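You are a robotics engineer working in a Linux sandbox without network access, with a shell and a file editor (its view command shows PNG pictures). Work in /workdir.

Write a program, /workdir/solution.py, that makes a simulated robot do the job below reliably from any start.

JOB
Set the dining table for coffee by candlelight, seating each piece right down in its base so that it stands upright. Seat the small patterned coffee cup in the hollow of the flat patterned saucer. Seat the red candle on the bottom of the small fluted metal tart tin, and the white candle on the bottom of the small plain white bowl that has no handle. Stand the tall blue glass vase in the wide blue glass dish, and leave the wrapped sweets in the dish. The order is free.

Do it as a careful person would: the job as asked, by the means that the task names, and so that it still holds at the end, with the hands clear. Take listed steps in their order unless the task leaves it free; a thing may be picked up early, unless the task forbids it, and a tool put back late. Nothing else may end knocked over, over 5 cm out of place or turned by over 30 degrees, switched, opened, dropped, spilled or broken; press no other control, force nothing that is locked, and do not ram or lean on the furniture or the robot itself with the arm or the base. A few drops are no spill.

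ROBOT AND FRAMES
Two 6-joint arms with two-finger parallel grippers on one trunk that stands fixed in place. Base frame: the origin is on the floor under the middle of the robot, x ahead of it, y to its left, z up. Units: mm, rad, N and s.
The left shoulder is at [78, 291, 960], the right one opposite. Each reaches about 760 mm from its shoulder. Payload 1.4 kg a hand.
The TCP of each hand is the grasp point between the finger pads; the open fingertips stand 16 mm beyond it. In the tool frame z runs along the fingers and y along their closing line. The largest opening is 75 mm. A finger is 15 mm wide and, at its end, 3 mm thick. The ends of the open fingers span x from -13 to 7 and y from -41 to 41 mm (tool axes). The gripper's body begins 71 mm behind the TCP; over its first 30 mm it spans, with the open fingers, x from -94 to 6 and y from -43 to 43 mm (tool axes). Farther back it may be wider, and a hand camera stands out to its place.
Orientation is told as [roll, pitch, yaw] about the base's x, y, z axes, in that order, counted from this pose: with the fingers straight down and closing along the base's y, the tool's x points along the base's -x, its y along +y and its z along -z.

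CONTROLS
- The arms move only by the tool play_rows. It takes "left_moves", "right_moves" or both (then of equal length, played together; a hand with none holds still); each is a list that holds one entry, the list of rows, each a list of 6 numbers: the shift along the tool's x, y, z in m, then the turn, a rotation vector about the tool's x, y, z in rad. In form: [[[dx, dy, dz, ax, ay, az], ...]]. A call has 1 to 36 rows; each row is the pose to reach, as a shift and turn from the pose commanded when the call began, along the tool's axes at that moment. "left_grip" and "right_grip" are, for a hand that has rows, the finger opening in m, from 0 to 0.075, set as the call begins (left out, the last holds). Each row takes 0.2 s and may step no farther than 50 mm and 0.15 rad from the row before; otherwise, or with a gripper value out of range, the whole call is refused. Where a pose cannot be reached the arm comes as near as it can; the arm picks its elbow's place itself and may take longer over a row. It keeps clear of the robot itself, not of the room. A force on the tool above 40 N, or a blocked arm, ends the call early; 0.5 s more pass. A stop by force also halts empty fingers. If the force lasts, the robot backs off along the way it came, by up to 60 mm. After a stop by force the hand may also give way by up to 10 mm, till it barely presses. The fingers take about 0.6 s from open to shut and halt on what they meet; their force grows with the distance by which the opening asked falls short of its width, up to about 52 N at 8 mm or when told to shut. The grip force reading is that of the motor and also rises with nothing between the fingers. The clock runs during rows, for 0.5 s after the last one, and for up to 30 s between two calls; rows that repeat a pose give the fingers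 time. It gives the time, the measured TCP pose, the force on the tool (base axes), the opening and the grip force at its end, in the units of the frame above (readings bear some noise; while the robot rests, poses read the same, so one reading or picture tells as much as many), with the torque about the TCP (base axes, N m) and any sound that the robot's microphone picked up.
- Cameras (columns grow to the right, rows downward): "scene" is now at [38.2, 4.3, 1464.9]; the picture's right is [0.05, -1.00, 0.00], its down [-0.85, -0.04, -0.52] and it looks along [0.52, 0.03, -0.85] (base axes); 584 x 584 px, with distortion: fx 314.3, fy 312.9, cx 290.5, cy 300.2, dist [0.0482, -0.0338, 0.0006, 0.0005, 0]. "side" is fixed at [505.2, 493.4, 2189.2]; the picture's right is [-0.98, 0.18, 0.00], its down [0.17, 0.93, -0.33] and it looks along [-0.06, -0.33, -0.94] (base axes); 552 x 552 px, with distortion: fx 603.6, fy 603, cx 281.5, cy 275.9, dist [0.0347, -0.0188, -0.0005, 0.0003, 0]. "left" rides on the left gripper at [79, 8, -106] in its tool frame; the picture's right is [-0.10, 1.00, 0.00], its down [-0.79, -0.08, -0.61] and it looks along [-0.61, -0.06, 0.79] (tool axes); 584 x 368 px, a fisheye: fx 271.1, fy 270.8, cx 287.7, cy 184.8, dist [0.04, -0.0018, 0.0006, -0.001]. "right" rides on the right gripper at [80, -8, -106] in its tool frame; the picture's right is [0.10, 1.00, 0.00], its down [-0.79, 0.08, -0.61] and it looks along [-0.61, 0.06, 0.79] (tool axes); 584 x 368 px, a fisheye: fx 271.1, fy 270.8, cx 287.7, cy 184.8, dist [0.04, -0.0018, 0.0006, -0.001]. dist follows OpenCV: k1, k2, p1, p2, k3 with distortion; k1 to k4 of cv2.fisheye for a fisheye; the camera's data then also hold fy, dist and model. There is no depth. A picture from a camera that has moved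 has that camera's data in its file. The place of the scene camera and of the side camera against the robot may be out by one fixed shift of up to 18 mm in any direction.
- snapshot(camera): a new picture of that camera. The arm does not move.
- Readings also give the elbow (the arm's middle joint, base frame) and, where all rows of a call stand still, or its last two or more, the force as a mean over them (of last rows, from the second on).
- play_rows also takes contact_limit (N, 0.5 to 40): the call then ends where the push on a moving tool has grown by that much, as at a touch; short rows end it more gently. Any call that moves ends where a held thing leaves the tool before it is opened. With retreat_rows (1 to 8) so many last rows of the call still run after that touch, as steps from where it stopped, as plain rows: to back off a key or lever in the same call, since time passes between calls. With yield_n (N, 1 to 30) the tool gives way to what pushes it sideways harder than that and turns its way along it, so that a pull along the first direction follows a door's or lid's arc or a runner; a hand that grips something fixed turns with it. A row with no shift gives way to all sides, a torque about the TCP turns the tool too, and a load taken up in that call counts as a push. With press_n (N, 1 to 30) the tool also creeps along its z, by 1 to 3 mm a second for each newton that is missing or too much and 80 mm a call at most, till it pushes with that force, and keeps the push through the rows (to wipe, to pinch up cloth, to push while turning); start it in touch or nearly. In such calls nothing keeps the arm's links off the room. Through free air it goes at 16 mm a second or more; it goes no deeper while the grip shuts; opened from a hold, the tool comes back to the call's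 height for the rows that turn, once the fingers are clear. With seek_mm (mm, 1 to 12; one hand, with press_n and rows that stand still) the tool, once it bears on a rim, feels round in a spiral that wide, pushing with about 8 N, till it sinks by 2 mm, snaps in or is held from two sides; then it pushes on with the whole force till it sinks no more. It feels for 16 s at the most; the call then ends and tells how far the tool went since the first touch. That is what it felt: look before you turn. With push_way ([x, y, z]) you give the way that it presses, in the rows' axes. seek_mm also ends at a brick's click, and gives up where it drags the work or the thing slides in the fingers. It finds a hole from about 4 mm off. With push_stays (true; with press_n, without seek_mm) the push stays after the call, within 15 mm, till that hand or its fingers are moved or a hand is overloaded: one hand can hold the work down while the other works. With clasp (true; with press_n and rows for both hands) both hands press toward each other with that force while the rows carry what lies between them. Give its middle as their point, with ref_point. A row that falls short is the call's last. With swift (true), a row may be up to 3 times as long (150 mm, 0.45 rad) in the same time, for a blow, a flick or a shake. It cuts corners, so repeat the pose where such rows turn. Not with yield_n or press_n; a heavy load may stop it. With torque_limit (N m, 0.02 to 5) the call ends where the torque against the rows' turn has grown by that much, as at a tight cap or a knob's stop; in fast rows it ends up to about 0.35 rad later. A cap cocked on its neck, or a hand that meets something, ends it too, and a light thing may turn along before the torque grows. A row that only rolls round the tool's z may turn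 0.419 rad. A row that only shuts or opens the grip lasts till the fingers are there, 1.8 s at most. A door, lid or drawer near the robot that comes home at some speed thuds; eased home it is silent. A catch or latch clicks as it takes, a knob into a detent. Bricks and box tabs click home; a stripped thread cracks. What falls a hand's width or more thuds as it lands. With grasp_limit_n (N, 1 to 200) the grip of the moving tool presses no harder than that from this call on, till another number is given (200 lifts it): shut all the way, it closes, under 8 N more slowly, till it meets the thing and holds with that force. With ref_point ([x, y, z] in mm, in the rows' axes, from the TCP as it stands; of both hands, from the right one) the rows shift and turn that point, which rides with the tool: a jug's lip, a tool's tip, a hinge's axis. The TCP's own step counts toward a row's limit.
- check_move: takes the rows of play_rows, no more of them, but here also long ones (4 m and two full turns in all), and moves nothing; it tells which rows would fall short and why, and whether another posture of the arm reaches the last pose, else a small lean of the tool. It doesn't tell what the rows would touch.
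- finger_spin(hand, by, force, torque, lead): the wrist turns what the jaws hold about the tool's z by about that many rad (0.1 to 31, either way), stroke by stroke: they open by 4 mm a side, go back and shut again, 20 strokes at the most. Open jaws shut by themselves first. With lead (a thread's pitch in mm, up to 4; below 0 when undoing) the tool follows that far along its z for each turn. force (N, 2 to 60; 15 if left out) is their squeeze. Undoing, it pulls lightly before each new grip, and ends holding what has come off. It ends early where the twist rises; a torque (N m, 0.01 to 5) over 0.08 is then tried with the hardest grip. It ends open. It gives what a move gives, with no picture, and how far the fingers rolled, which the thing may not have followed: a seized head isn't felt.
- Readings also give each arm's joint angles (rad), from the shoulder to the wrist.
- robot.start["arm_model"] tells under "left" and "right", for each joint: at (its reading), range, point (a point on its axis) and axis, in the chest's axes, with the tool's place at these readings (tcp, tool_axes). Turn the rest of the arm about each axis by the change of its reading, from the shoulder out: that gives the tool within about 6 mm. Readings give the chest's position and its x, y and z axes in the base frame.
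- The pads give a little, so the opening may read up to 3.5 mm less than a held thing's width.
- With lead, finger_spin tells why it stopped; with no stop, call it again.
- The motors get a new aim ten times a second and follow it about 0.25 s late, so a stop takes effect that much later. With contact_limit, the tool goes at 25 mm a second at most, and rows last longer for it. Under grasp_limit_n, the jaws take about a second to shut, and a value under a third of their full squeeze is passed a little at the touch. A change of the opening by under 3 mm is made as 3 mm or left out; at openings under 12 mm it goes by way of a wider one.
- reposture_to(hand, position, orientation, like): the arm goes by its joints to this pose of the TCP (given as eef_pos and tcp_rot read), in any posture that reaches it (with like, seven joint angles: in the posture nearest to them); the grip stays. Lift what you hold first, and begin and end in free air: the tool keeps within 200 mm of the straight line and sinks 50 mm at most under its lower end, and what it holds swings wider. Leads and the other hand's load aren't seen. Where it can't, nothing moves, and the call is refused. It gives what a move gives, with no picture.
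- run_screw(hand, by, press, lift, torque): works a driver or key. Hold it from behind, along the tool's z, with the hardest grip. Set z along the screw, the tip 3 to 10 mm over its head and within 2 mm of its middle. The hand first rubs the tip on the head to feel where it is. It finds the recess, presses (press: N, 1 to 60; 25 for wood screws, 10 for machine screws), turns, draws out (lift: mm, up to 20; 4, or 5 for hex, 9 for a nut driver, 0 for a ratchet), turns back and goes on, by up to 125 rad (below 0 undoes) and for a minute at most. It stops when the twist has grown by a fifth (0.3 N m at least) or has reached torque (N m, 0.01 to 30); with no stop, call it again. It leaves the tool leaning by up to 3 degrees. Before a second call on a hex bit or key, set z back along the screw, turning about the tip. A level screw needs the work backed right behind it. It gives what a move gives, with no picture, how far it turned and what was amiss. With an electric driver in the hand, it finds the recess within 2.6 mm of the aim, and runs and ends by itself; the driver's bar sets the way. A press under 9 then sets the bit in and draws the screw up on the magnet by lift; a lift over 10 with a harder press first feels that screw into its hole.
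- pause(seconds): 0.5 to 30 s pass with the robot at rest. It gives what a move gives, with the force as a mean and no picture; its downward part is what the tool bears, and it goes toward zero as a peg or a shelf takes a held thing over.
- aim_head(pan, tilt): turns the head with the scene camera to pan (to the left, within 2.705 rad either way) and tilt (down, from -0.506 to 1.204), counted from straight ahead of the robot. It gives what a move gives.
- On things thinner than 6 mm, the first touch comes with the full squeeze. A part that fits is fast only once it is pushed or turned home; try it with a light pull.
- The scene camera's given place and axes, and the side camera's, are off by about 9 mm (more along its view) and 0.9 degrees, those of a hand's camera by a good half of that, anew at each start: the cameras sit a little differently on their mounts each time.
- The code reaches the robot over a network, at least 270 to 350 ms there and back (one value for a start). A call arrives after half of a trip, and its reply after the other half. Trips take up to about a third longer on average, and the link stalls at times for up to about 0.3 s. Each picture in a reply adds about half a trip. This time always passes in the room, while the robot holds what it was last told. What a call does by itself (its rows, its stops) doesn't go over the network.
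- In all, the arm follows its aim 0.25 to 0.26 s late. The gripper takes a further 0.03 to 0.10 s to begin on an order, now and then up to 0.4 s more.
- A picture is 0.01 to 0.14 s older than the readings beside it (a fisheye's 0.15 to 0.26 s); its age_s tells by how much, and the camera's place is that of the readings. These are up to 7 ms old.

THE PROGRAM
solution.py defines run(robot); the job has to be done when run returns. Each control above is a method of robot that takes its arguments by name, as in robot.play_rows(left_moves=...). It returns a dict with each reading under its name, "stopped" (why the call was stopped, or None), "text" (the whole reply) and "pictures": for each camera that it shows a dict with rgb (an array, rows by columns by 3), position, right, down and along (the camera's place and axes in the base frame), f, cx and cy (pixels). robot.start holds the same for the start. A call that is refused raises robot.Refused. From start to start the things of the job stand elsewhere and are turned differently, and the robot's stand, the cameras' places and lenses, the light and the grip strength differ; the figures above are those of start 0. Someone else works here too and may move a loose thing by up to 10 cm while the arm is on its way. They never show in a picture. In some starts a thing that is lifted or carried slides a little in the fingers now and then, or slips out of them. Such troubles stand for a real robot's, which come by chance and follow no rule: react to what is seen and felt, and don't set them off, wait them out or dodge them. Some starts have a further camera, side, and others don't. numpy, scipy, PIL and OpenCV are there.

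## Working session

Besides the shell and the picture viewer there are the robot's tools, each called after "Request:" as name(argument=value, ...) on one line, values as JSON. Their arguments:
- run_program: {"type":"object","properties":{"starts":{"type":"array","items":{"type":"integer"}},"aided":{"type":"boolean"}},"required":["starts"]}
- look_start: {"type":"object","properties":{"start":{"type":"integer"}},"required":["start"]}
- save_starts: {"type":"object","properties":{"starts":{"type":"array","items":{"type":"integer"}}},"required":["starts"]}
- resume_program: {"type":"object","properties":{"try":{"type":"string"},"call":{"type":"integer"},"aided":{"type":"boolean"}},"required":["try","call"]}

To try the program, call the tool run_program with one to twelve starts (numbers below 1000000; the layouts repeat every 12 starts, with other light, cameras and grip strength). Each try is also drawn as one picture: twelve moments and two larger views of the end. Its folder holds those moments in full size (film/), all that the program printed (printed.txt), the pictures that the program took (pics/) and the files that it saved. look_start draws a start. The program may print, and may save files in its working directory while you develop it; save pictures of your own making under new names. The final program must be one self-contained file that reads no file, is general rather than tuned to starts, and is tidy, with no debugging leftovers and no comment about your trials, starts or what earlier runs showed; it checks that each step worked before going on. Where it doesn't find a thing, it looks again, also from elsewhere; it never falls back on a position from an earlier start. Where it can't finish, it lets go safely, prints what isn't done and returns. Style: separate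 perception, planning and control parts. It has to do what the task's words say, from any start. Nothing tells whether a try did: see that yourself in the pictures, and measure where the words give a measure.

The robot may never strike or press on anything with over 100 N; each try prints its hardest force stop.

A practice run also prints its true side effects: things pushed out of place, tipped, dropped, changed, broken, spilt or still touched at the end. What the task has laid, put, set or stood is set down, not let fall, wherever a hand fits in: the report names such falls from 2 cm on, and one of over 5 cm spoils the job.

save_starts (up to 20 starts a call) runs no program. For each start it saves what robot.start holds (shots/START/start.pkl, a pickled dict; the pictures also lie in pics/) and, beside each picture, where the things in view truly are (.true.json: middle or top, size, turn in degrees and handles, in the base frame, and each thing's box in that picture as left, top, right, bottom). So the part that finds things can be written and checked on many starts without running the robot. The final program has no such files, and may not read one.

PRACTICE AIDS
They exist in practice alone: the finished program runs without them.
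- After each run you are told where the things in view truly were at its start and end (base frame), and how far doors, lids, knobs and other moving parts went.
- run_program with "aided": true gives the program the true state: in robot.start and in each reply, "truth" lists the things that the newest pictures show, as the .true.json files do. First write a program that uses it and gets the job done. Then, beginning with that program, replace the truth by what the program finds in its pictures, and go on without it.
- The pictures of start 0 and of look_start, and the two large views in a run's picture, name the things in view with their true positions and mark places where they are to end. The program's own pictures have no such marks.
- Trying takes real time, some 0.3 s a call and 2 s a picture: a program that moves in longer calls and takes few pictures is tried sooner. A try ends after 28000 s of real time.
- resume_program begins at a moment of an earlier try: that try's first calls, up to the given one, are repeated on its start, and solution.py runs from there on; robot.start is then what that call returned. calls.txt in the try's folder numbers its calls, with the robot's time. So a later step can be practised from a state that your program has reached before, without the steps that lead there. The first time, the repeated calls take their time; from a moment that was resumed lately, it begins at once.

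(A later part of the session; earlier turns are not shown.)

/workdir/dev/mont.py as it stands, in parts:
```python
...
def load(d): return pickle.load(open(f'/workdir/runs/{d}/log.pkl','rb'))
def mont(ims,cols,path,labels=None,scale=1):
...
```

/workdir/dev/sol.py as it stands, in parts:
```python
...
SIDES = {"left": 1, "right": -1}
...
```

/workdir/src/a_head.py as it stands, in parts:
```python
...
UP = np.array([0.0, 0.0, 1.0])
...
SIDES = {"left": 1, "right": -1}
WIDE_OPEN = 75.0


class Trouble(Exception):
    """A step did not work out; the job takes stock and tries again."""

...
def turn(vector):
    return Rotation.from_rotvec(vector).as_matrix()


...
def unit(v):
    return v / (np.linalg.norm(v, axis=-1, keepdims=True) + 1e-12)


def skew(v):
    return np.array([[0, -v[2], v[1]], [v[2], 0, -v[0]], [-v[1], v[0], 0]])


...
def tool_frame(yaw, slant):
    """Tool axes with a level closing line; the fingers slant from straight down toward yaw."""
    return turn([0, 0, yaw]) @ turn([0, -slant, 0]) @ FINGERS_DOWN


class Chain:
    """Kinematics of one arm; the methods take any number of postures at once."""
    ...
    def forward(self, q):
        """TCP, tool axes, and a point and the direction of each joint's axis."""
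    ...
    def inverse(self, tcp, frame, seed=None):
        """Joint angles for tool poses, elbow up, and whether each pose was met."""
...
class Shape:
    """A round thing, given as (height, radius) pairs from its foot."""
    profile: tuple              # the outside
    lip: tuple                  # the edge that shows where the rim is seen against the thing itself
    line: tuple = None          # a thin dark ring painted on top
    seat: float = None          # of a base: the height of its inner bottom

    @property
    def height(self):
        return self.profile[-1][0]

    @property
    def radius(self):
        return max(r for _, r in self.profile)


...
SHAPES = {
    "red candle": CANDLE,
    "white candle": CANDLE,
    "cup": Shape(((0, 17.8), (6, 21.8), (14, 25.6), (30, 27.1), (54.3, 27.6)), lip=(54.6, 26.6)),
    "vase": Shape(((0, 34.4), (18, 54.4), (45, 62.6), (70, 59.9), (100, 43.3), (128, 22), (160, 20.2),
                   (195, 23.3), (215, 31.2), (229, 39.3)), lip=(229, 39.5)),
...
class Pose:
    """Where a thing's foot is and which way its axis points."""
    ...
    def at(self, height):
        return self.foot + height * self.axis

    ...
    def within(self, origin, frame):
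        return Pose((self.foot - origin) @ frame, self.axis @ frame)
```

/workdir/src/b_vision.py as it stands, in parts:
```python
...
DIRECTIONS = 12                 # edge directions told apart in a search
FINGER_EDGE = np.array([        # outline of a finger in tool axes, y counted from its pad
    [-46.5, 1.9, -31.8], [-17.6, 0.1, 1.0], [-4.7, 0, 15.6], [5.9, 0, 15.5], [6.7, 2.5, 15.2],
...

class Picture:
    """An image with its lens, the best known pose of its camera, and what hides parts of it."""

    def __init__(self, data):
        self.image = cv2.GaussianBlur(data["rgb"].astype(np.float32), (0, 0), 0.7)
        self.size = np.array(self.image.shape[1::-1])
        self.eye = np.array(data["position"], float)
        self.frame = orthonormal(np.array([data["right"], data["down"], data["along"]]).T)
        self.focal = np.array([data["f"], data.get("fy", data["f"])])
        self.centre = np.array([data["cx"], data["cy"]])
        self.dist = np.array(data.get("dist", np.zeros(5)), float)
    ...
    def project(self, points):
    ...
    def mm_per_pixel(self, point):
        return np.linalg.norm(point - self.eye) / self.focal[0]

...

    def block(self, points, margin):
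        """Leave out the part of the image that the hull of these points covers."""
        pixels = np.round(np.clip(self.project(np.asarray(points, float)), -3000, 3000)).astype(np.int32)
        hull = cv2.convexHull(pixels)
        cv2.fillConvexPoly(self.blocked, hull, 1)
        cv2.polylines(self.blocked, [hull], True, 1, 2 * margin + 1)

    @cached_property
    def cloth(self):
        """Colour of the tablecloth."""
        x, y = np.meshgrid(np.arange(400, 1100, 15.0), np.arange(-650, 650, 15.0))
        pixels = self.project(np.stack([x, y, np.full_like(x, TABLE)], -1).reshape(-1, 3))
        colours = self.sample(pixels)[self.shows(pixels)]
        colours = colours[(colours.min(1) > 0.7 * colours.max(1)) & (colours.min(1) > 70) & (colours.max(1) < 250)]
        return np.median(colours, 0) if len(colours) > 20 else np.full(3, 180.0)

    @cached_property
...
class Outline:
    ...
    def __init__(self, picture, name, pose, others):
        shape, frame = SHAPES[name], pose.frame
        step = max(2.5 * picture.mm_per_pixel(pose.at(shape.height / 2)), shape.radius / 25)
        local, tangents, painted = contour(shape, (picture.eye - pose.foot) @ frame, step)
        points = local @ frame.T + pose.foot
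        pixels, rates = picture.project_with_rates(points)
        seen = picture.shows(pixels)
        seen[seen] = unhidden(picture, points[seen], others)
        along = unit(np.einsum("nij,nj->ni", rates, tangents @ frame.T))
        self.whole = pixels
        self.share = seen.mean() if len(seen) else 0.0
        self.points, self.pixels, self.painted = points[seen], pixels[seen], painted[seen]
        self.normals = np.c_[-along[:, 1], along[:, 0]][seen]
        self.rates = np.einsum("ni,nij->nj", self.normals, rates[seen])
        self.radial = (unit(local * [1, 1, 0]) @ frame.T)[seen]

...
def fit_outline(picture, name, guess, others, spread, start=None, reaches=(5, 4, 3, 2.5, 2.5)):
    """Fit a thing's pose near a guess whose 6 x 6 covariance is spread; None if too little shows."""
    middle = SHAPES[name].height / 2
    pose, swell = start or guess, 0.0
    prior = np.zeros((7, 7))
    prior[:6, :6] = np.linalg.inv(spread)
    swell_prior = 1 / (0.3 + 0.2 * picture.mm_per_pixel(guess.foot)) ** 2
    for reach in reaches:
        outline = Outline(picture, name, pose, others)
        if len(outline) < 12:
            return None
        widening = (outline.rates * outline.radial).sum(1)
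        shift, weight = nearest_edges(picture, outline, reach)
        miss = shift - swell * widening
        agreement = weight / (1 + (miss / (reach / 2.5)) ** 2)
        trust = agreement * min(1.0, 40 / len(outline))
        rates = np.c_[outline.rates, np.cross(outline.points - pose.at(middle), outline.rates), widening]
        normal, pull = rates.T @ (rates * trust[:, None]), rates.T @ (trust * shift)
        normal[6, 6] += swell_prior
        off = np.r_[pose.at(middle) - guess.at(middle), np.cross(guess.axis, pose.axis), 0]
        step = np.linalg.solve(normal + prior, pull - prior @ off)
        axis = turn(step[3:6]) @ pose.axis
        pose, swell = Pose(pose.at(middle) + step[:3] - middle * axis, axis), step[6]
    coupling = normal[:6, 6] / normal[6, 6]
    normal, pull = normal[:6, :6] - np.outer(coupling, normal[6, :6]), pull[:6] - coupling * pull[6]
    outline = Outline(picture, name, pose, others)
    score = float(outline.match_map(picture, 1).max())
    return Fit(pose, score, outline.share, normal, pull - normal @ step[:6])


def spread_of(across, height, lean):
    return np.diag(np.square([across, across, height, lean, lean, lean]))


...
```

```bash
cd /workdir; cat dev/lib.py dev/mont.py dev/t2.py dev/base_explore.py; cat solution.py | tail -120
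```

```text
import glob,pickle,json,sys,os
_src=''.join(open(f).read() for f in sorted(glob.glob('/workdir/src/[a-y]_*.py')))
open('/workdir/dev/sol.py','w').write(_src)
from sol import *
from mont import load,mont
np.set_printoptions(precision=1,suppress=True,linewidth=200)
NAMES={'tart tin':'tin','coffee cup':'cup','coffee saucer':'saucer','grounds cup':'bowl','blue glass dish':'dish','blue dish':'dish','blue glass vase':'vase'}
def parse_truth(things,o=None):
    o={} if o is None else o
    for x in things:
        nm=NAMES.get(x['name'])
        c=np.array(x.get('centre',x.get('top')),float)
        if x['name']=='votive candle': nm='red candle' if c[1]>60 else 'white candle'
        if nm is None: continue
        if nm=='cup': a=np.radians(x['yaw']); c[:2]-=10*np.array([np.cos(a),np.sin(a)]); o['_handle']=a
        o[nm]=np.r_[c[:2],x['foot_top_z'][0] if 'foot_top_z' in x else TABLE]
    return o
def shot_truth(s):
    o={}
    for f in glob.glob(f'/workdir/shots/{s}/pics/*.true.json'): parse_truth(json.load(open(f))['things'],o)
    return o
def overlay(pic,poses,scale=1,col=(0,255,0)):
    im=cv2.resize(np.clip(pic.image,0,255).astype(np.uint8),None,fx=scale,fy=scale,interpolation=cv2.INTER_CUBIC)
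    b=cv2.resize(pic.blocked,None,fx=scale,fy=scale,interpolation=cv2.INTER_NEAREST); im[(b-cv2.erode(b,np.ones((3,3),np.uint8)))>0]=(255,0,255)
    for n,p in poses.items():
        for x,y in np.round((Outline(pic,n,p,{k:v for k,v in poses.items() if k!=n}).pixels+.5)*scale-.5).astype(int): im[y:y+1+(scale>1),x:x+1+(scale>1)]=col
    return im
import sys,pickle,numpy as np,cv2
def load(d): return pickle.load(open(f'/workdir/runs/{d}/log.pkl','rb'))
def mont(ims,cols,path,labels=None,scale=1):
    h=max(i.shape[0] for i in ims); w=max(i.shape[1] for i in ims)
    rows=-(-len(ims)//cols); W=np.zeros((rows*h,cols*w,3),np.uint8)
    for k,i in enumerate(ims):
        i=np.ascontiguousarray(i).copy()
        if i.ndim==2: i=np.dstack([i]*3)
        if labels: cv2.putText(i,labels[k],(4,14),0,.45,(0,255,0),1)
        W[k//cols*h:k//cols*h+i.shape[0],k%cols*w:k%cols*w+i.shape[1]]=i
    if scale!=1: W=cv2.resize(W,None,fx=scale,fy=scale,interpolation=cv2.INTER_AREA if scale<1 else cv2.INTER_CUBIC)
    cv2.imwrite(path,W[...,::-1])
from lib import *
import time
for s in range(0,20):
    d=pickle.load(open(f'../shots/{s}/start.pkl','rb')); T=shot_truth(s)
    pic=Picture(d['pictures']['scene']); t=time.time(); found={}; line=''
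    for name in ('dish','vase','red candle','saucer','tin','cup','bowl','white candle'):
        fits=search(pic,name,Pose(np.array([0,0,TABLE])),found,np.array([640,0.]),(260,620),spread_of(15,6,.03))
        txt=' '.join('%.2f@%s'%(f.score,('%.0f'%gap(f.pose.foot,T[name])) if name in T else '%.0f,%.0f'%tuple(f.pose.foot[:2])) for i,f in enumerate(fits) if i==0 or (i<3 and gap(f.pose.foot,fits[0].pose.foot)>8))
        line+=f' | {name[:5]} {txt}'
        if fits and fits[0].score>.4: found[name]=fits[0].pose
    print(s,'g%.1f'%pic.grain,'%.0fs'%(time.time()-t),line)
import numpy as np, pickle, time
from scipy.spatial.transform import Rotation as Rot
DOWN=np.diag([-1.,1,-1])
def rv(v): return Rot.from_rotvec(v).as_matrix()
def rot_read(rpy): return Rot.from_euler('xyz',rpy).as_matrix()@DOWN
def tool(yaw,tilt): return rv([0,0,yaw])@rv([0,-tilt,0])@DOWN
class Rec:
    def __init__(s,robot):
        s.r=robot; s.log=[('start',{},robot.start,'')]; s.last=robot.start; s.tag=''; s.Refused=robot.Refused
        s.truth={}
        s.note(robot.start)
        s.cmd={h:[np.array(robot.start[h+'_eef_pos']),rot_read(robot.start[h+'_tcp_rot'])] for h in('left','right')}
    def note(s,r):
        t=r.get('truth') or []
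        if isinstance(t,dict): t=t.get('things',[])
        for x in t:
            if 'centre' in x:
                n=x['name']
                if n=='votive candle': n='red' if x['centre'][1]>0 else 'white'
                s.truth[n]=x
    def call(s,name,**k):
        t=time.time()
        r=getattr(s.r,name)(**k)
        s.log.append((name,dict(k,cmd={h:[v.copy() for v in c] for h,c in s.cmd.items()},real=time.time()-t),r,s.tag))
        if 'left_eef_pos' in r: s.last=r
        s.note(r)
        return r
    def pose(s,h): return np.array(s.last[h+'_eef_pos']),rot_read(s.last[h+'_tcp_rot'])
    def go(s,h,p,R=None,step=35,grip=None,hold=1,**k):
        p0,R0=s.cmd[h]
        R=R0 if R is None else R
        d=R0.T@(np.array(p,float)-p0); w=Rot.from_matrix(R0.T@R).as_rotvec()
        n=int(np.ceil(max(np.linalg.norm(d)/step,np.linalg.norm(w)/.12,1)))
        rows=[list(np.r_[d/1000,w]*(i+1)/n) for i in range(n)]
        rows+=[rows[-1]]*hold
        s.cmd[h]=[np.array(p,float),R]
        k[h+'_moves']=[rows]
        if grip is not None: k[h+'_grip']=grip/1000
        r=s.call('play_rows',**k)
        pm,Rm=s.pose(h)
        print(s.tag,h,'t%.1f'%r['time_s'],'cmd',np.round(p,1),'err',np.round(pm-p,1),np.round(np.degrees(Rot.from_matrix(Rm@R.T).as_rotvec()),1),'F',r[h+'_contact_force'],'w',r[h+'_width'],r[h+'_grip_force'],r['stopped'],list(r.get('pictures',{})))
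        return r
    def snap(s,c): return s.call('snapshot',camera=c)
    def save(s): pickle.dump(s.log,open('log.pkl','wb'))
BASE={'left':np.array([60,300.]),'right':np.array([60,-300.])}
def frame_for(h,xy):
    v=np.array(xy[:2])-BASE[h]; r=np.linalg.norm(v)
    return np.arctan2(v[1],v[0]),np.radians(np.clip((r-420)/4.6,5,55))
import numpy as np, pickle, time
from scipy.spatial.transform import Rotation as Rot
DOWN=np.diag([-1.,1,-1])
def rv(v): return Rot.from_rotvec(v).as_matrix()
def rot_read(rpy): return Rot.from_euler('xyz',rpy).as_matrix()@DOWN
def tool(yaw,tilt): return rv([0,0,yaw])@rv([0,-tilt,0])@DOWN
class Rec:
    def __init__(s,robot):
        s.r=robot; s.log=[('start',{},robot.start,'')]; s.last=robot.start; s.tag=''; s.Refused=robot.Refused
        s.truth={}
        s.note(robot.start)
        s.cmd={h:[np.array(robot.start[h+'_eef_pos']),rot_read(robot.start[h+'_tcp_rot'])] for h in('left','right')}
    def note(s,r):
        t=r.get('truth') or []
        if isinstance(t,dict): t=t.get('things',[])
        for x in t:
            if 'centre' in x:
                n=x['name']
                if n=='votive candle': n='red' if x['centre'][1]>0 else 'white'
                s.truth[n]=x
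    def call(s,name,**k):
        t=time.time()
        r=getattr(s.r,name)(**k)
        s.log.append((name,dict(k,cmd={h:[v.copy() for v in c] for h,c in s.cmd.items()},real=time.time()-t),r,s.tag))
        if 'left_eef_pos' in r: s.last=r
        s.note(r)
        return r
    def pose(s,h): return np.array(s.last[h+'_eef_pos']),rot_read(s.last[h+'_tcp_rot'])
    def go(s,h,p,R=None,step=35,grip=None,hold=1,**k):
        p0,R0=s.cmd[h]
        R=R0 if R is None else R
        d=R0.T@(np.array(p,float)-p0); w=Rot.from_matrix(R0.T@R).as_rotvec()
        n=int(np.ceil(max(np.linalg.norm(d)/step,np.linalg.norm(w)/.12,1)))
        rows=[list(np.r_[d/1000,w]*(i+1)/n) for i in range(n)]
        rows+=[rows[-1]]*hold
        s.cmd[h]=[np.array(p,float),R]
        k[h+'_moves']=[rows]
        if grip is not None: k[h+'_grip']=grip/1000
        r=s.call('play_rows',**k)
        pm,Rm=s.pose(h)
        print(s.tag,h,'t%.1f'%r['time_s'],'cmd',np.round(p,1),'err',np.round(pm-p,1),np.round(np.degrees(Rot.from_matrix(Rm@R.T).as_rotvec()),1),'F',r[h+'_contact_force'],'w',r[h+'_width'],r[h+'_grip_force'],r['stopped'],list(r.get('pictures',{})))
        return r
    def snap(s,c): return s.call('snapshot',camera=c)
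    def save(s): pickle.dump(s.log,open('log.pkl','wb'))
BASE={'left':np.array([60,300.]),'right':np.array([60,-300.])}
def frame_for(h,xy):
    v=np.array(xy[:2])-BASE[h]; r=np.linalg.norm(v)
    return np.arctan2(v[1],v[0]),np.radians(np.clip((r-420)/4.6,5,55))
def run(robot):
    s=Rec(robot)
    try: main(s)
    finally: s.save()
def main(s):
    s.tag='park'
    for h,sg in(('left',1),('right',-1)):
        p,R=s.pose(h)
        if p[2]<1000: s.go(h,[p[0]-50,p[1],1020])
        r=s.go(h,[240,sg*480,1030],tool(sg*.7,.2))
    r=s.call('aim_head',pan=0.,tilt=.9)
    s.snap('scene')
    h='right'
    s.tag='show'
    s.go(h,[380,-250,1100],tool(.2,.9))
    s.go(h,[350,0,1200],tool(1.1,1.5)); s.snap('scene')
    s.go(h,[350,0,1200],tool(1.1,1.5)@rv([0,0,1.1])); s.snap('scene')
    s.go(h,[350,0,1200],tool(1.1,1.5)@rv([0,0,-1.1])); s.snap('scene')
    s.go(h,[350,0,1200],tool(1.1,1.5))
    s.go(h,[450,-250,1000],tool(.1,.6))
    for c,tl in (([640,-280,930],.75),([480,-300,920],.26)):
        c=np.array(c,float)
        s.tag='to'
        s.go(h,c+[0,0,50],tool(0.03,tl))
        for dz in (25,10,5,0):
            s.tag='down'; s.go(h,c+[0,0,dz],step=10)
        for ax in range(3):
            for d in (1,2,3,5,7,6,5,3,1,-1,-3,0):
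                s.tag='ax%d'%ax
                s.go(h,c+np.eye(3)[ax]*d,hold=0)
        s.tag='wait'; s.call('pause',seconds=3)
```

```bash
cd /workdir; ls view runs/002_start0 runs/002_start0/pics | head -80; cat dev/jm.py; cat shots/0/pics/000_scene.true.json | head -c 2500; python3 -c "
import pickle
d=pickle.load(open('shots/0/start.pkl','rb'));print(d['arm_model']); print([k for k in d])"
```

```text
runs/002_start0:
calls.txt
cams.pkl
film
film.png
log.pkl
pics
printed.txt
solution.py

runs/002_start0/pics:
000_left.json
000_left.png
000_right.json
000_right.png
000_scene.json
000_scene.png
000_side.json
000_side.png
005_scene.json
005_scene.png
006_side.json
006_side.png
008_right.json
008_right.png
010_right.json
010_right.png
013_right.json
013_right.png
015_right.json
015_right.png
018_right.json
018_right.png
020_right.json
020_right.png
023_right.json
023_right.png
025_right.json
025_right.png
026_scene.json
026_scene.png
029_right.json
029_right.png
032_right.json
032_right.png
034_right.json
034_right.png
035_scene.json
035_scene.png
038_right.json
038_right.png
041_right.json
041_right.png
043_right.json
043_right.png
044_scene.json
044_scene.png
047_right.json
047_right.png
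050_right.json
050_right.png
052_right.json
052_right.png
053_scene.json
053_scene.png
058_left.json
058_left.png
060_left.json
060_left.png
063_left.json
063_left.png
065_left.json
065_left.png
068_left.json
068_left.png
070_left.json
070_left.png
072_left.json
072_left.png
075_left.json
from vis0 import *
from scipy.optimize import least_squares
np.set_printoptions(precision=1,suppress=True,linewidth=200)
C=pickle.load(open('cams.pkl','rb')); M=pickle.load(open('mounts.pkl','rb'))
for d in sorted({c[0] for c in C}):
  st=load(d)[0][2]; s=int(d.split('start')[1])
  for h in('left','right'):
    ch=Chain(st['arm_model'][h],np.array([0,0,960.])); D=[c for c in C if c[0]==d and c[1]==h]; m=M[s,h]
    def res(x,raw=False):
        out=[]
        for _,_,t,p,R,p0,R0,last,H in D:
            q=np.array(last[h+'_joint angles'])[ch.k]; pa,Ra,P,A=ch.fk(q)
            lever=np.array([np.cross((P[4]+pa)/2-P[i],[0,0,-1])@A[i] for i in(1,2,3)])/400
            dq=x[:6]+np.r_[0,x[6:9]*lever,0,0]
            pb,Rb,_,_=ch.fk(q+dq)
            pt=np.array(last[h+'_eef_pos']);Rt=rot_read(last[h+'_tcp_rot'])
            cp=Rt.T@(p0-pt)+m[:3]+x[12:15]; cR=rv(m[3:]+x[15:18])@Rt.T@R0
            Rn=Rb@Ra.T@Rt; pn=pt+pb-pa+x[9:12]
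            e=np.r_[pn+Rn@cp-p,Rot.from_matrix(Rn@cR@R.T).as_rotvec()]
            cov=np.linalg.inv(H+np.eye(6)*1e-6)+np.diag([.7**2]*3+[.003**2]*3)
            out.append(np.r_[e[:3],np.degrees(e[3:]),np.sqrt(np.diag(cov))[:3]] if raw else np.linalg.solve(np.linalg.cholesky(cov),e))
        if raw: return np.array(out)
        return np.r_[np.concatenate(out),x/np.r_[[.04]*6,[.02]*3,[3]*3,[1]*3,[.005]*3]]
    r=least_squares(res,np.zeros(18),loss='soft_l1',x_scale=np.r_[[.04]*6,[.02]*3,[3]*3,[1]*3,[.005]*3])
    x=r.x; print(d,h,'off',np.degrees(x[:6]),'sag',np.degrees(x[6:9]),'base',x[9:12],'mount',x[12:15],np.degrees(x[15:]))
    E=res(x,True); print(' rms',np.sqrt((E**2).mean(0)).round(2).tolist())
    if s==4: print(E)
{"time_s": 0.0, "things": [{"name": "votive candle", "centre": [518.0, -375.0, 839.0], "size": [40.0, 40.0, 45.0], "yaw": 74.0, "tilt": 0, "foot_top_z": [816.0, 861.0], "box": [437, 258, 461, 281]}, {"name": "grounds cup", "top": [627.0, -339.0, 825.0], "size": [41.0, 41.0], "yaw": 157.0}, {"name": "coffee cup", "centre": [470.0, -160.0, 843.0], "size": [78.0, 58.0, 54.0], "yaw": -90.0, "tilt": 0, "foot_top_z": [816.0, 870.0], "box": [347, 265, 380, 293]}, {"name": "coffee saucer", "top": [490.0, -280.0, 822.0], "size": [56.0, 56.0], "yaw": -90.0}, {"name": "votive candle", "centre": [488.0, 400.0, 839.0], "size": [40.0, 40.0, 45.0], "yaw": 100.0, "tilt": 0, "foot_top_z": [816.0, 861.0], "box": [123, 255, 147, 279]}, {"name": "tart tin", "top": [470.0, 300.0, 820.0], "size": [37.0, 37.0], "yaw": -90.0}, {"name": "blue glass vase", "centre": [636.0, 422.0, 931.0], "size": [128.0, 122.0, 229.0], "yaw": 76.0, "tilt": 0, "foot_top_z": [816.0, 1046.0], "box": [113, 197, 164, 241]}, {"name": "blue dish", "top": [640.0, 50.0, 822.0], "size": [142.0, 142.0],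 "yaw": -90.0}, {"name": "tart tin", "centre": [470.0, 300.0, 830.0], "size": [80.0, 80.0, 27.0], "yaw": -90.0, "tilt": 0, "foot_top_z": [816.0, 843.0], "box": [182, 277, 189, 285]}, {"name": "wrapped sweet", "centre": [571.0, 52.0, 829.0], "size": [34.0, 16.0, 13.0], "yaw": -92.0, "tilt": 0, "foot_top_z": [822.0, 835.0], "box": [269, 246, 287, 253]}, {"name": "coffee saucer", "centre": [490.0, -280.0, 825.0], "size": [104.0, 104.0, 17.0], "yaw": -90.0, "tilt": 0, "foot_top_z": [816.0, 833.0], "box": [389, 263, 432, 297]}, {"name": "wrapped sweet", "centre": [584.0, 90.0, 829.0], "size": [34.0, 16.0, 13.0], "yaw": -126.0, "tilt": 0, "foot_top_z": [822.0, 835.0], "box": [257, 239, 269, 250]}, {"name": "wrapped sweet", "centre": [616.0, 115.0, 829.0], "size": [34.0, 16.0, 13.0], "yaw": -160.0, "tilt": 0, "foot_top_z": [822.0, 835.0], "box": [253, 228, 259, 241]}, {"name": "blue glass dish", "centre": [640.0, 50.0, 846.0], "size": [356.0, 356.0, 60.0], "yaw": -90.0, "tilt": 0, "foot_top_z": [816.0, 876.0], "box": [212, 175, 349, 274]}, {"name": "wrapped sweet", "centre": [675.0, 110.0, 829.0], "size": [34.0, 16.0, 13.0], "yaw": 150.0, "tilt": 0, "foot_top_z": [822.0, 835.0], "box": [254, 214, 265, 227]}, {"name": "grounds cup", "centre": [627.0, -339.0, 835.0], "size": [90.0, 86.0, 37.0], "yaw": 157.0, "tilt": 0, "foot_top_z": [816.0, 853.0], "box": [410, 220, 447, 248]}]}{'left': {'at': [0.48939, 0.19583, 0.0, 1.42262, 1.5221, 1.57446, 0.48573], 'range': [[-2.58309, 3.01942], [-1.53589, 2.05949], [0.0, 0.0], [0.03491, 3.05433], [-1.53589, 1.53589], [0.03491, 3.10669], [-2.05949, 2.05949]], 'point': [[60.0, 300.0, -40.9], [77.6, 290.6, 0.0], [77.6, 290.6, 0.0], [123.0, 266.4, 259.0], [341.5, 150.0, 307.3], [376.4, 131.5, 233.3], [341.7, 150.1, 198.0]], 'axis': [[0.0, 0.0, -1.0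], [0.4701, 0.8826, 0.0], [0.0, 0.0, 0.0], [0.4701, 0.8826, 0.0], [0.4701, 0.8826, 0.0], [0.8826, -0.4701, 0.0012], [-0.0028, -0.0027, 1.0]], 'slides': [False, False, False, False, False, False, False], 'tcp': [298.0, 150.6, 66.8], 'tool_axes': [[-1.0, 0.0037, -0.0028], [0.0037, 1.0, 0.0027], [0.0028, 0.0027, -1.0]]}, 'right': {'at': [-0.56985, 0.08954, 0.0, 1.55282, 1.49156, 1.58109, -0.56706], 'range': [[-2.58309, 3.01942], [-1.53589, 2.05949], [0.0, 0.0], [0.03491, 3.05433], [-1.53589, 1.53589], [0.03491, 3.10669], [-2.05949, 2.05949]], 'point': [[60.0, -300.0, -40.9], [76.9, -310.8, 0.0], [76.9, -310.8, 0.0], [96.7, -323.5, 262.9], [306.1, -457.6, 305.3], [339.8, -479.3, 231.6], [306.6, -458.4, 196.0]], 'axis': [[0.0, 0.0, 1.0], [0.5394, 0.842, 0.0], [0.0, 0.0, 0.0], [0.5394, 0.842, 0.0], [0.5394, 0.842, 0.0], [-0.842, 0.5394, -0.0076], [0.0008, -0.0128, -0.9999]], 'slides': [False, False, False, False, False, False, False], 'tcp': [262.7, -460.0, 64.9], 'tool_axes': [[-1.0, 0.0027, -0.0008], [0.0027, 0.9999, -0.0128], [0.0008, -0.0128, -0.9999]]}}
['stopped', 'text', 'time_s', 'left_eef_pos', 'left_tcp_rot', 'left_contact_force', 'left_wrist_torque', 'left_width', 'left_grip_force', 'left_joint angles', 'left_elbow', 'right_eef_pos', 'right_tcp_rot', 'right_contact_force', 'right_wrist_torque', 'right_width', 'right_grip_force', 'right_joint angles', 'right_elbow', 'chest position', 'chest axes', 'head pan, tilt', 'pictures', 'arm_model']
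```

View /workdir/start0/pics/000_scene.png

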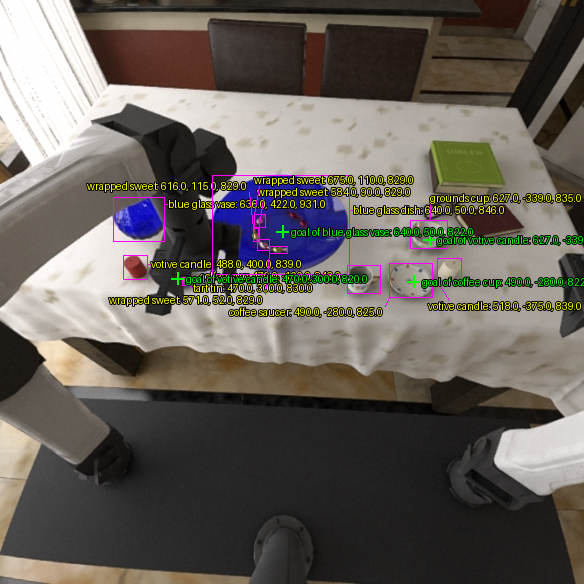

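```bash
cd /workdir/dev; cat > t3.py <<'E'
from lib import *
L=load('002_start0'); ims=[];lab=[]
for i,(n,k,r,t) in enumerate(L):
    if n=='snapshot' and k['camera'] in('left','right'):
        ims.append(r['pictures'][k['camera']]['rgb']); lab.append(f'{i} {t}')
print(len(ims),lab)
sel=[0,2,3,5,8,10,12,14,17,20,23,len(ims)-1]
mont([ims[i] for i in sel],3,'../view/a.png',[lab[i] for i in sel],.8)
E
python3 t3.py
```

```text
34 ['7 grip75', '9 grip50', '11 grip25', '13 grip0', '15 grip75', '17 coffee cup:0', '19 coffee cup:1', '21 coffee cup:2', '25 coffee saucer:0', '27 coffee saucer:1', '29 coffee saucer:2', '33 white:0', '35 white:1', '37 white:2', '41 grounds cup:0', '43 grounds cup:1', '45 grounds cup:2', '50 grip75', '52 grip50', '54 grip25', '56 grip0', '58 grip75', '60 tart tin:0', '62 tart tin:1', '64 tart tin:2', '68 red:0', '70 red:1', '72 red:2', '77 blue glass vase:0', '79 blue glass vase:1', '81 blue glass vase:2', '86 blue glass dish:0', '88 blue glass dish:1', '90 blue glass dish:2']
```

View /workdir/view/a.png

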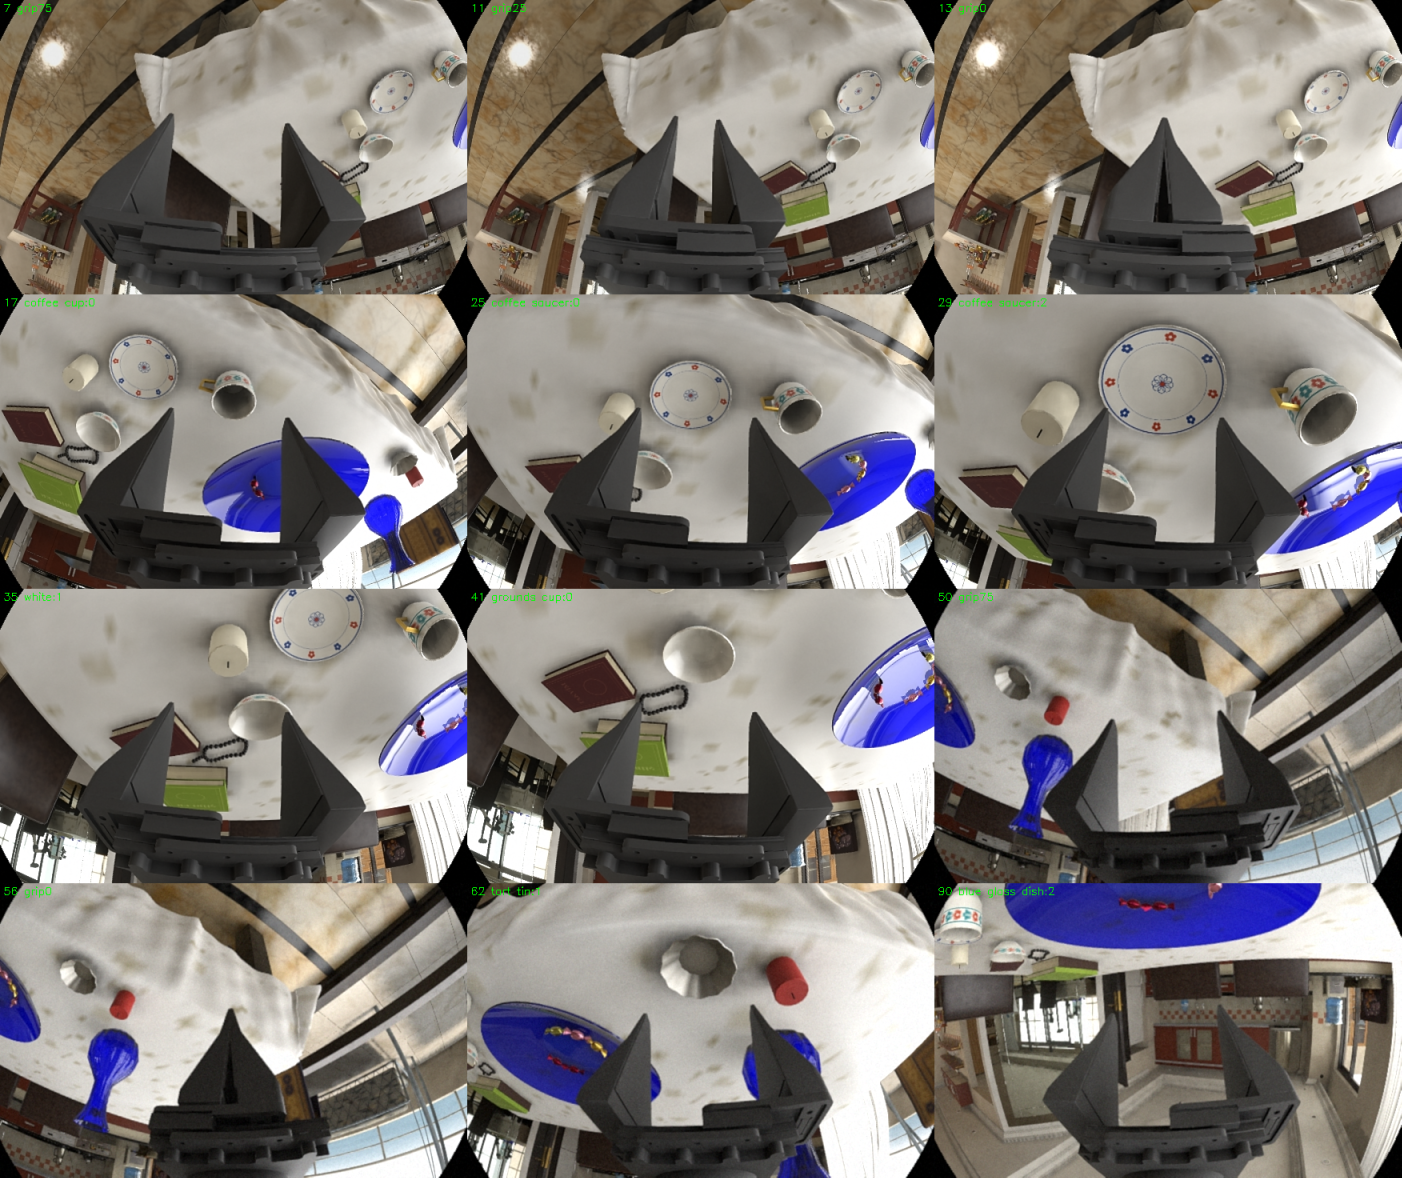

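```bash
cd /workdir/dev; cat > t4.py <<'E'
from lib import *
import time
for s in range(12):
    d=pickle.load(open(f'../shots/{s}/start.pkl','rb'))
    print(s,*[(d[h+'_eef_pos'],d[h+'_tcp_rot'],d[h+'_width']) for h in SIDES],d['head pan, tilt'],d['chest position'])
ch=Chain(d['arm_model']['left'],np.array(d['chest position']),d['chest axes'])
np.set_printoptions(precision=2)
r=np.arange(300,800,40.)
for sl in (60,70,78,86):
    t=time.time()
    q,ok=ch.inverse(np.c_[60+r,300+0*r,974+0*r],np.broadcast_to(tool_frame(0,np.radians(sl)),(len(r),3,3)))
    print(sl,time.time()-t)
    if sl==78:
        for a,b,c in zip(r,q,ok): print(a,b,c,ch.forward(b)[2][2:5].round(0).tolist())
E
python3 t4.py
```

```text
0 ([298.0, 150.9, 1026.9], [0.004, -0.004, -0.004], 75.0) ([262.6, -459.9, 1024.9], [-0.012, 0.0, -0.003], 75.0) [0.051, 1.023] [0.1, 0.0, 960.1]
1 ([248.5, 109.6, 1027.1], [-0.012, 0.004, -0.003], 75.0) ([257.1, -466.1, 1024.4], [-0.014, 0.003, -0.004], 75.0) [-0.052, 1.004] [-0.2, -0.0, 960.1]
2 ([247.1, 115.4, 1026.6], [-0.005, 0.002, -0.002], 75.1) ([273.2, -454.3, 1026.0], [-0.012, -0.002, -0.002], 75.1) [0.066, 0.997] [0.1, -0.0, 960.0]
3 ([262.9, 70.1, 1025.9], [-0.009, -0.002, -0.003], 75.1) ([232.9, -489.7, 1026.3], [-0.015, 0.002, -0.003], 75.1) [-0.044, 0.759] [0.0, -0.2, 960.1]
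4 ([294.2, 160.8, 1026.6], [0.005, -0.005, -0.002], 74.9) ([359.3, -497.8, 886.2], [-0.016, -0.004, -0.005], 74.9) [0.099, 0.864] [0.1, 0.1, 960.0]
5 ([303.9, 299.0, 1026.3], [-0.005, 0.01, -0.007], 75.0) ([238.6, -495.3, 1025.6], [-0.014, 0.002, -0.003], 75.0) [-0.007, 0.759] [-0.1, 0.2, 960.0]
6 ([259.4, 87.6, 1027.4], [-0.002, -0.007, -0.002], 75.0) ([259.7, -464.0, 1024.5], [-0.012, -0.002, -0.004], 75.0) [-0.035, 0.895] [-0.0, -0.1, 960.0]
7 ([256.1, 97.4, 1027.1], [0.002, -0.007, -0.004], 75.0) ([264.1, -459.3, 1024.1], [-0.012, -0.001, 0.0], 75.0) [-0.037, 0.794] [0.0, 0.1, 960.0]
8 ([248.5, 112.5, 1027.0], [-0.011, 0.0, 0.0], 74.9) ([255.8, -474.6, 1025.7], [-0.014, 0.002, -0.002], 74.9) [0.042, 0.969] [0.0, 0.1, 960.2]
9 ([299.4, 151.5, 1026.5], [0.007, -0.007, 0.002], 75.1) ([257.5, -465.7, 1025.8], [-0.008, -0.002, -0.002], 75.1) [-0.033, 0.75] [-0.0, 0.1, 959.8]
10 ([257.8, 88.2, 1027.4], [-0.016, -0.005, -0.004], 75.0) ([260.8, -463.2, 1023.4], [-0.012, 0.0, -0.002], 75.0) [-0.021, 0.86] [-0.1, 0.0, 959.9]
11 ([257.2, 90.2, 1027.0], [-0.006, 0.002, -0.003], 74.9) ([263.0, -458.5, 1024.7], [-0.012, 0.004, -0.005], 74.9) [-0.068, 1.021] [0.2, -0.2, 960.0]
60 0.009999990463256836
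70 0.007964372634887695
78 0.007867574691772461
300.0 [-0.   -0.78  2.92 -0.36  1.57 -0.  ] True [[-105.0, 300.0, 1148.0], [134.0, 300.0, 1067.0], [215.0, 300.0, 1090.0]]
340.0 [-0.   -0.49  2.82 -0.55  1.57 -0.  ] True [[-45.0, 300.0, 1193.0], [174.0, 300.0, 1067.0], [255.0, 300.0, 1090.0]]
380.0 [-0.   -0.27  2.71 -0.65  1.57 -0.  ] True [[9.0, 300.0, 1214.0], [214.0, 300.0, 1067.0], [295.0, 300.0, 1090.0]]
420.0 [-0.   -0.09  2.57 -0.7   1.57 -0.  ] True [[56.0, 300.0, 1223.0], [254.0, 300.0, 1067.0], [335.0, 300.0, 1090.0]]
460.0 [-0.    0.06  2.42 -0.7   1.57 -0.  ] True [[96.0, 300.0, 1223.0], [294.0, 300.0, 1067.0], [375.0, 300.0, 1090.0]]
500.0 [-0.    0.2   2.26 -0.68  1.57 -0.  ] True [[133.0, 300.0, 1219.0], [334.0, 300.0, 1067.0], [415.0, 300.0, 1090.0]]
540.0 [-0.    0.33  2.08 -0.63  1.57 -0.  ] True [[166.0, 300.0, 1210.0], [374.0, 300.0, 1067.0], [455.0, 300.0, 1090.0]]
580.0 [-0.    0.46  1.89 -0.57  1.57 -0.  ] True [[198.0, 300.0, 1196.0], [414.0, 300.0, 1067.0], [495.0, 300.0, 1090.0]]
620.0 [-0.    0.59  1.68 -0.49  1.57  0.  ] True [[228.0, 300.0, 1179.0], [454.0, 300.0, 1067.0], [535.0, 300.0, 1090.0]]
660.0 [-0.    0.74  1.43 -0.39  1.57  0.  ] True [[258.0, 300.0, 1155.0], [494.0, 300.0, 1067.0], [575.0, 300.0, 1090.0]]
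700.0 [-0.    0.91  1.13 -0.25  1.57  0.  ] True [[288.0, 300.0, 1123.0], [534.0, 300.0, 1067.0], [615.0, 300.0, 1090.0]]
740.0 [-0.    1.16  0.65 -0.03  1.57  0.  ] True [[322.0, 300.0, 1066.0], [574.0, 300.0, 1067.0], [655.0, 300.0, 1090.0]]
780.0 [-0.    1.24  0.52  0.02  1.57  0.  ] False [[330.0, 300.0, 1046.0], [582.0, 300.0, 1059.0], [662.0, 300.0, 1083.0]]
86 0.008449316024780273
```

```bash
cd /workdir; python3 - <<'E'
p='src/a_head.py'; s=open(p).read()
s+='''
    def moved(self, step, height):
        """The pose after a shift of the point at that height (step[:3]) and a turn about it (step[3:])."""
        axis = turn(step[3:6]) @ self.axis
        return Pose(self.at(height) + step[:3] - height * axis, axis)

    def step_from(self, other, height):
        return np.r_[self.at(height) - other.at(height), np.cross(other.axis, self.axis)]


def turned_twice(frame):
    """The 6 x 6 matrix that takes a shift and a turn from this frame's axes to the outer ones."""
    return np.kron(np.eye(2), frame)


@lru_cache
def hand_spheres(side, opening):
    """Centres and radii of balls that fill the hand, in tool axes."""
    balls = []
    corners = np.vstack([FINGER_EDGE[:-1], [[6, 0, -56], [6, 0, 15]]]) + [0, opening / 2 + 1, 0]
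    for start, end in zip(corners, corners[1:]):
        for point in np.linspace(start, end, 1 + int(np.linalg.norm(end - start) / 8), endpoint=False):
            balls += [[point[0], sign * point[1], point[2], 1.5] for sign in (1, -1)]
    reach = max(opening / 2 + 13, 31)
    for x in (-4, -31, -58, -84):
        balls += [[x, y, -70, 17] for y in np.linspace(-reach, reach, 4)]
        balls += [[x, y, -95, 19] for y in (-27, 0, 27)]
    balls += [[x, 0, -133 + 0.08 * x, 17] for x in (5, 30, 55)]
    balls.append([88, 8 * SIDES[side], -116, 25])
    balls = np.array(balls, float)
    return balls[:, :3], balls[:, 3]


def arm_spheres(side, opening, tcp, frame, joints):
    """Centres and radii of balls that fill the hand and the links, for any number of postures."""
    centres, radii = hand_spheres(side, round(opening))
    centres, radii = [centres @ np.swapaxes(frame, -1, -2) + tcp[..., None, :]], [radii]
    for first, count, radius in ((1, 7, 55), (2, 7, 52), (3, 2, 48), (4, 3, 44)):
        share = np.linspace(0, 1, count)[:, None]
        centres.append(joints[..., first, None, :] * (1 - share) + joints[..., first + 1, None, :] * share)
        radii.append(np.full(count, radius))
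    return np.concatenate(centres, -2), np.concatenate(radii)
'''
s=s.replace('''WIDE_OPEN = 75.0
''','''WIDE_OPEN = 75.0
FINGER_EDGE = np.array([        # outline of a finger in tool axes, y counted from its pad
    [-46.5, 1.9, -31.8], [-17.6, 0.1, 1.0], [-4.7, 0, 15.6], [5.9, 0, 15.5], [6.7, 2.5, 15.2],
    [6.5, 7.4, -11.7], [6.8, 12.6, -24.8], [6.9, 22.3, -48.6], [10.3, 20.8, -56.1]])
''')
s=s.replace('''    @property
    def radius(self):''','''    @property
    def middle(self):
        return self.height / 2

    @property
    def radius(self):''')
open(p,'w').write(s)
p='src/b_vision.py'; s=open(p).read()
a=s.index('FINGER_EDGE = np'); b=s.index('\n\nclass Picture')
s=s[:a]+s[b:]
s=s.replace('''        off = np.r_[pose.at(middle) - guess.at(middle), np.cross(guess.axis, pose.axis), 0]
        step = np.linalg.solve(normal + prior, pull - prior @ off)
        axis = turn(step[3:6]) @ pose.axis
        pose, swell = Pose(pose.at(middle) + step[:3] - middle * axis, axis), step[6]
''','''        step = np.linalg.solve(normal + prior, pull - prior @ np.r_[pose.step_from(guess, middle), 0])
        pose, swell = pose.moved(step, middle), step[6]
''')
s=s.replace('SHAPES[name].height / 2','SHAPES[name].middle').replace('shape.height / 2','shape.middle')
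s=s.replace('''    @cached_property
    def cloth(self):''','''    def block_spheres(self, centres, radii):
        ahead = (centres - self.eye) @ self.frame[:, 2] > 0.55 * np.linalg.norm(centres - self.eye, axis=1)
        for centre, radius, pixel in zip(centres[ahead], radii[ahead], self.project(centres[ahead])):
            way = unit(centre - self.eye)
            size = (radius + 8) / self.mm_per_pixel(centre) / (1 if self.fisheye else way @ self.frame[:, 2]) ** 1.5
            cv2.circle(self.blocked, tuple(int(v) for v in np.round(pixel)), int(size) + 2, 1, -1)

    @cached_property
    def cloth(self):''')
open(p,'w').write(s)
E
cat > src/c_survey.py <<'E'


# ======================================================================================
# Perception: all pictures together
# ======================================================================================

ARM_ERRORS = [0.04] * 6 + [0.02] * 3 + [3.0] * 3        # joint offsets, sag under gravity, shift of the shoulder
ARM_WOBBLE = np.array([1.5, 1.5, 2, 4, 4, 4]) / 1000    # what these leave unexplained in one posture
SCENE_ERRORS = [12.0] * 3 + [0.015] * 3
SCENE_WOBBLE = np.array([0.3] * 3 + [0.0005] * 3)
ON_TABLE = (60, 60, 0.3, 0.003, 0.003, 0.003)           # how free a thing is to differ from its first pose
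SET_DOWN = (5, 5, 2, 0.06, 0.06, 0.06)


class Unknown:
    """Numbers that the survey adjusts; sigma tells how far from zero they are likely to be."""

    def __init__(self, sigma):
        self.sigma = np.array(sigma, float)
        self.value = np.zeros(len(self.sigma))


class Mark:
    """A thing for as long as it stays put."""

    def __init__(self, name, pose, freedom):
        self.name, self.first, self.drift = name, pose, Unknown(freedom)

    @property
    def pose(self):
        return self.first.moved(self.drift.value, SHAPES[self.name].middle)


class TrueArm:
    """An arm as it truly is, which is some degrees from how its motors read."""

    def __init__(self, side, chain):
        self.side, self.chain = side, chain
        self.errors = Unknown(ARM_ERRORS)
        self.mount = None           # the camera's place and axes in tool axes
        self.last_shot = None

    def offset_rates(self, q):
        """How the joint offsets and the sag terms add to the joint angles."""
        tcp, _, points, axes = self.chain.forward(q)
        weight = (points[..., 4:5, :] + tcp[..., None, :]) / 2
        levers = (np.cross(weight - points, -UP) * axes).sum(-1) / 400
        return np.concatenate([np.eye(6) + 0 * levers[..., None], levers[..., None] * np.eye(6)[:, 1:4]], -1)

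    def offsets(self, q):
        offsets = self.offset_rates(q) @ self.errors.value[:9]
        if self.last_shot is not None:
            nearness = np.exp(-np.square((q - self.last_shot.q) / 0.4).sum(-1, keepdims=True))
            offsets = offsets + nearness * self.last_shot.wobble.value
        return offsets

    def pose(self, q):
        """The true TCP, tool axes and joint places for read joint angles."""
        tcp, frame, points, _ = self.chain.forward(q + self.offsets(q))
        return tcp + self.errors.value[9:], frame, points

    def reading_for(self, tcp, frame, seed=None):
        """The joint angles to be read with the tool truly at these poses, and whether they exist."""
        true, met = self.chain.inverse(tcp - self.errors.value[9:], frame, seed)
        q = true - self.offsets(true)
        return true - self.offsets(q), met


class Shot:
    """One picture in the survey: what it shows and where its camera was."""

    def __init__(self, errors, wobble):
        self.errors, self.wobble, self.sightings = errors, Unknown(wobble), []


class SceneShot(Shot):
    def __init__(self, errors, picture, looseness):
        super().__init__(errors, looseness * SCENE_WOBBLE)
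        self.eye, self.frame = picture.eye, picture.frame

    def camera(self):
        """The camera's place and axes, and how they shift and turn with errors and wobble."""
        error = self.errors.value + self.wobble.value
        return self.eye + error[:3], turn(error[3:]) @ self.frame, np.hstack([np.eye(6), np.eye(6)])


class HandShot(Shot):
    def __init__(self, arm, q, looseness):
        super().__init__(arm.errors, looseness * ARM_WOBBLE)
        self.arm, self.q, self.offset_rates = arm, q, arm.offset_rates(q)

    def camera(self):
        true = self.q + self.offset_rates @ self.errors.value[:9] + self.wobble.value
        tcp, frame, points, axes = self.arm.chain.forward(true)
        eye = tcp + frame @ self.arm.mount[0]
        rates = np.c_[np.cross(axes, eye - points), axes].T
        rates = np.hstack([rates @ self.offset_rates, np.eye(6, 3), rates])
        return eye + self.errors.value[9:], frame @ self.arm.mount[1], rates


def softened(fit):
    """A fit's normal equations, allowing for errors in the shapes that no picture averages out."""
    damping = np.linalg.inv(np.eye(6) + fit.normal @ spread_of(0.3, 0.3, 0.015))
    normal = damping @ fit.normal
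    return (normal + normal.T) / 2, damping @ fit.pull


def view_rates(mark, eye, rates):
    """How a mark shifts and turns against a camera with the shot's errors, its wobble and the mark's drift."""
    lever = np.eye(6)
    lever[:3, 3:] = -skew(mark.pose.at(SHAPES[mark.name].middle) - eye)
    return np.hstack([-lever @ rates, np.eye(6)])


class Sighting:
    """A mark as one picture shows it, kept in the camera's axes."""

    def __init__(self, mark, fit, picture):
        normal, pull = softened(fit)
        root = np.linalg.cholesky(normal + np.linalg.inv(spread_of(300, 300, 3)))
        self.mark, self.seen = mark, fit.pose.within(picture.eye, picture.frame)
        self.root, self.target = root.T @ turned_twice(picture.frame), np.linalg.solve(root, pull)

    def miss(self, eye, frame):
        """The disagreement with the survey, in units of this sighting's own uncertainty."""
        step = self.mark.pose.within(eye, frame).step_from(self.seen, SHAPES[self.mark.name].middle)
        return self.root @ step - self.target


class Survey:
    """Adjusts the places of the things and the errors of arms and cameras to all sightings."""

    def __init__(self):
        self.scene_errors = Unknown(SCENE_ERRORS)
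        self.marks, self.shots = {}, []
        self._columns, self._covariance = {}, None

    @property
    def things(self):
        return {name: mark.pose for name, mark in self.marks.items()}

    def place(self, name, pose, freedom=ON_TABLE):
        self.marks[name] = Mark(name, pose, freedom)
        return self.marks[name]

    def _columns_of(self, shot, mark):
        return np.concatenate([self._columns[unknown] for unknown in (shot.errors, shot.wobble, mark.drift)])

    def solve(self, rounds=4):
        marks = [*self.marks.values(), *(sighting.mark for shot in self.shots for sighting in shot.sightings)]
        unknowns = [unknown for shot in self.shots for unknown in (shot.errors, shot.wobble)]
        unknowns = list(dict.fromkeys(unknowns + [mark.drift for mark in marks]))
        ends = np.cumsum([len(unknown.sigma) for unknown in unknowns])
        self._columns = dict(zip(unknowns, np.split(np.arange(ends[-1]), ends[:-1])))
        stiffness = np.concatenate([unknown.sigma for unknown in unknowns]) ** -2
        for leniency in 12 * 6.0 ** np.arange(rounds)[::-1]:
            values = np.concatenate([unknown.value for unknown in unknowns])
            normal, pull = np.diag(stiffness), -stiffness * values
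            for shot in self.shots:
                eye, frame, rates = shot.camera()
                for sighting in shot.sightings:
                    miss = sighting.miss(eye, frame)
                    rows = sighting.root @ turned_twice(frame.T) @ view_rates(sighting.mark, eye, rates)
                    weight = 1 / (1 + miss @ miss / (leniency if shot is self.shots[-1] else 12))
                    columns = self._columns_of(shot, sighting.mark)
                    normal[np.ix_(columns, columns)] += weight * rows.T @ rows
                    pull[columns] -= weight * rows.T @ miss
            self._covariance = np.linalg.inv(normal)
            values = values + self._covariance @ pull
            for unknown, columns in self._columns.items():
                unknown.value = values[columns]

    def spread(self, shot, mark):
        """Covariance of a mark's shift and turn against the camera of a shot."""
        eye, _, rates = shot.camera()
        rates, columns = view_rates(mark, eye, rates), self._columns_of(shot, mark)
        return rates @ self._covariance[np.ix_(columns, columns)] @ rates.T
E
```

```text
(no output)
```

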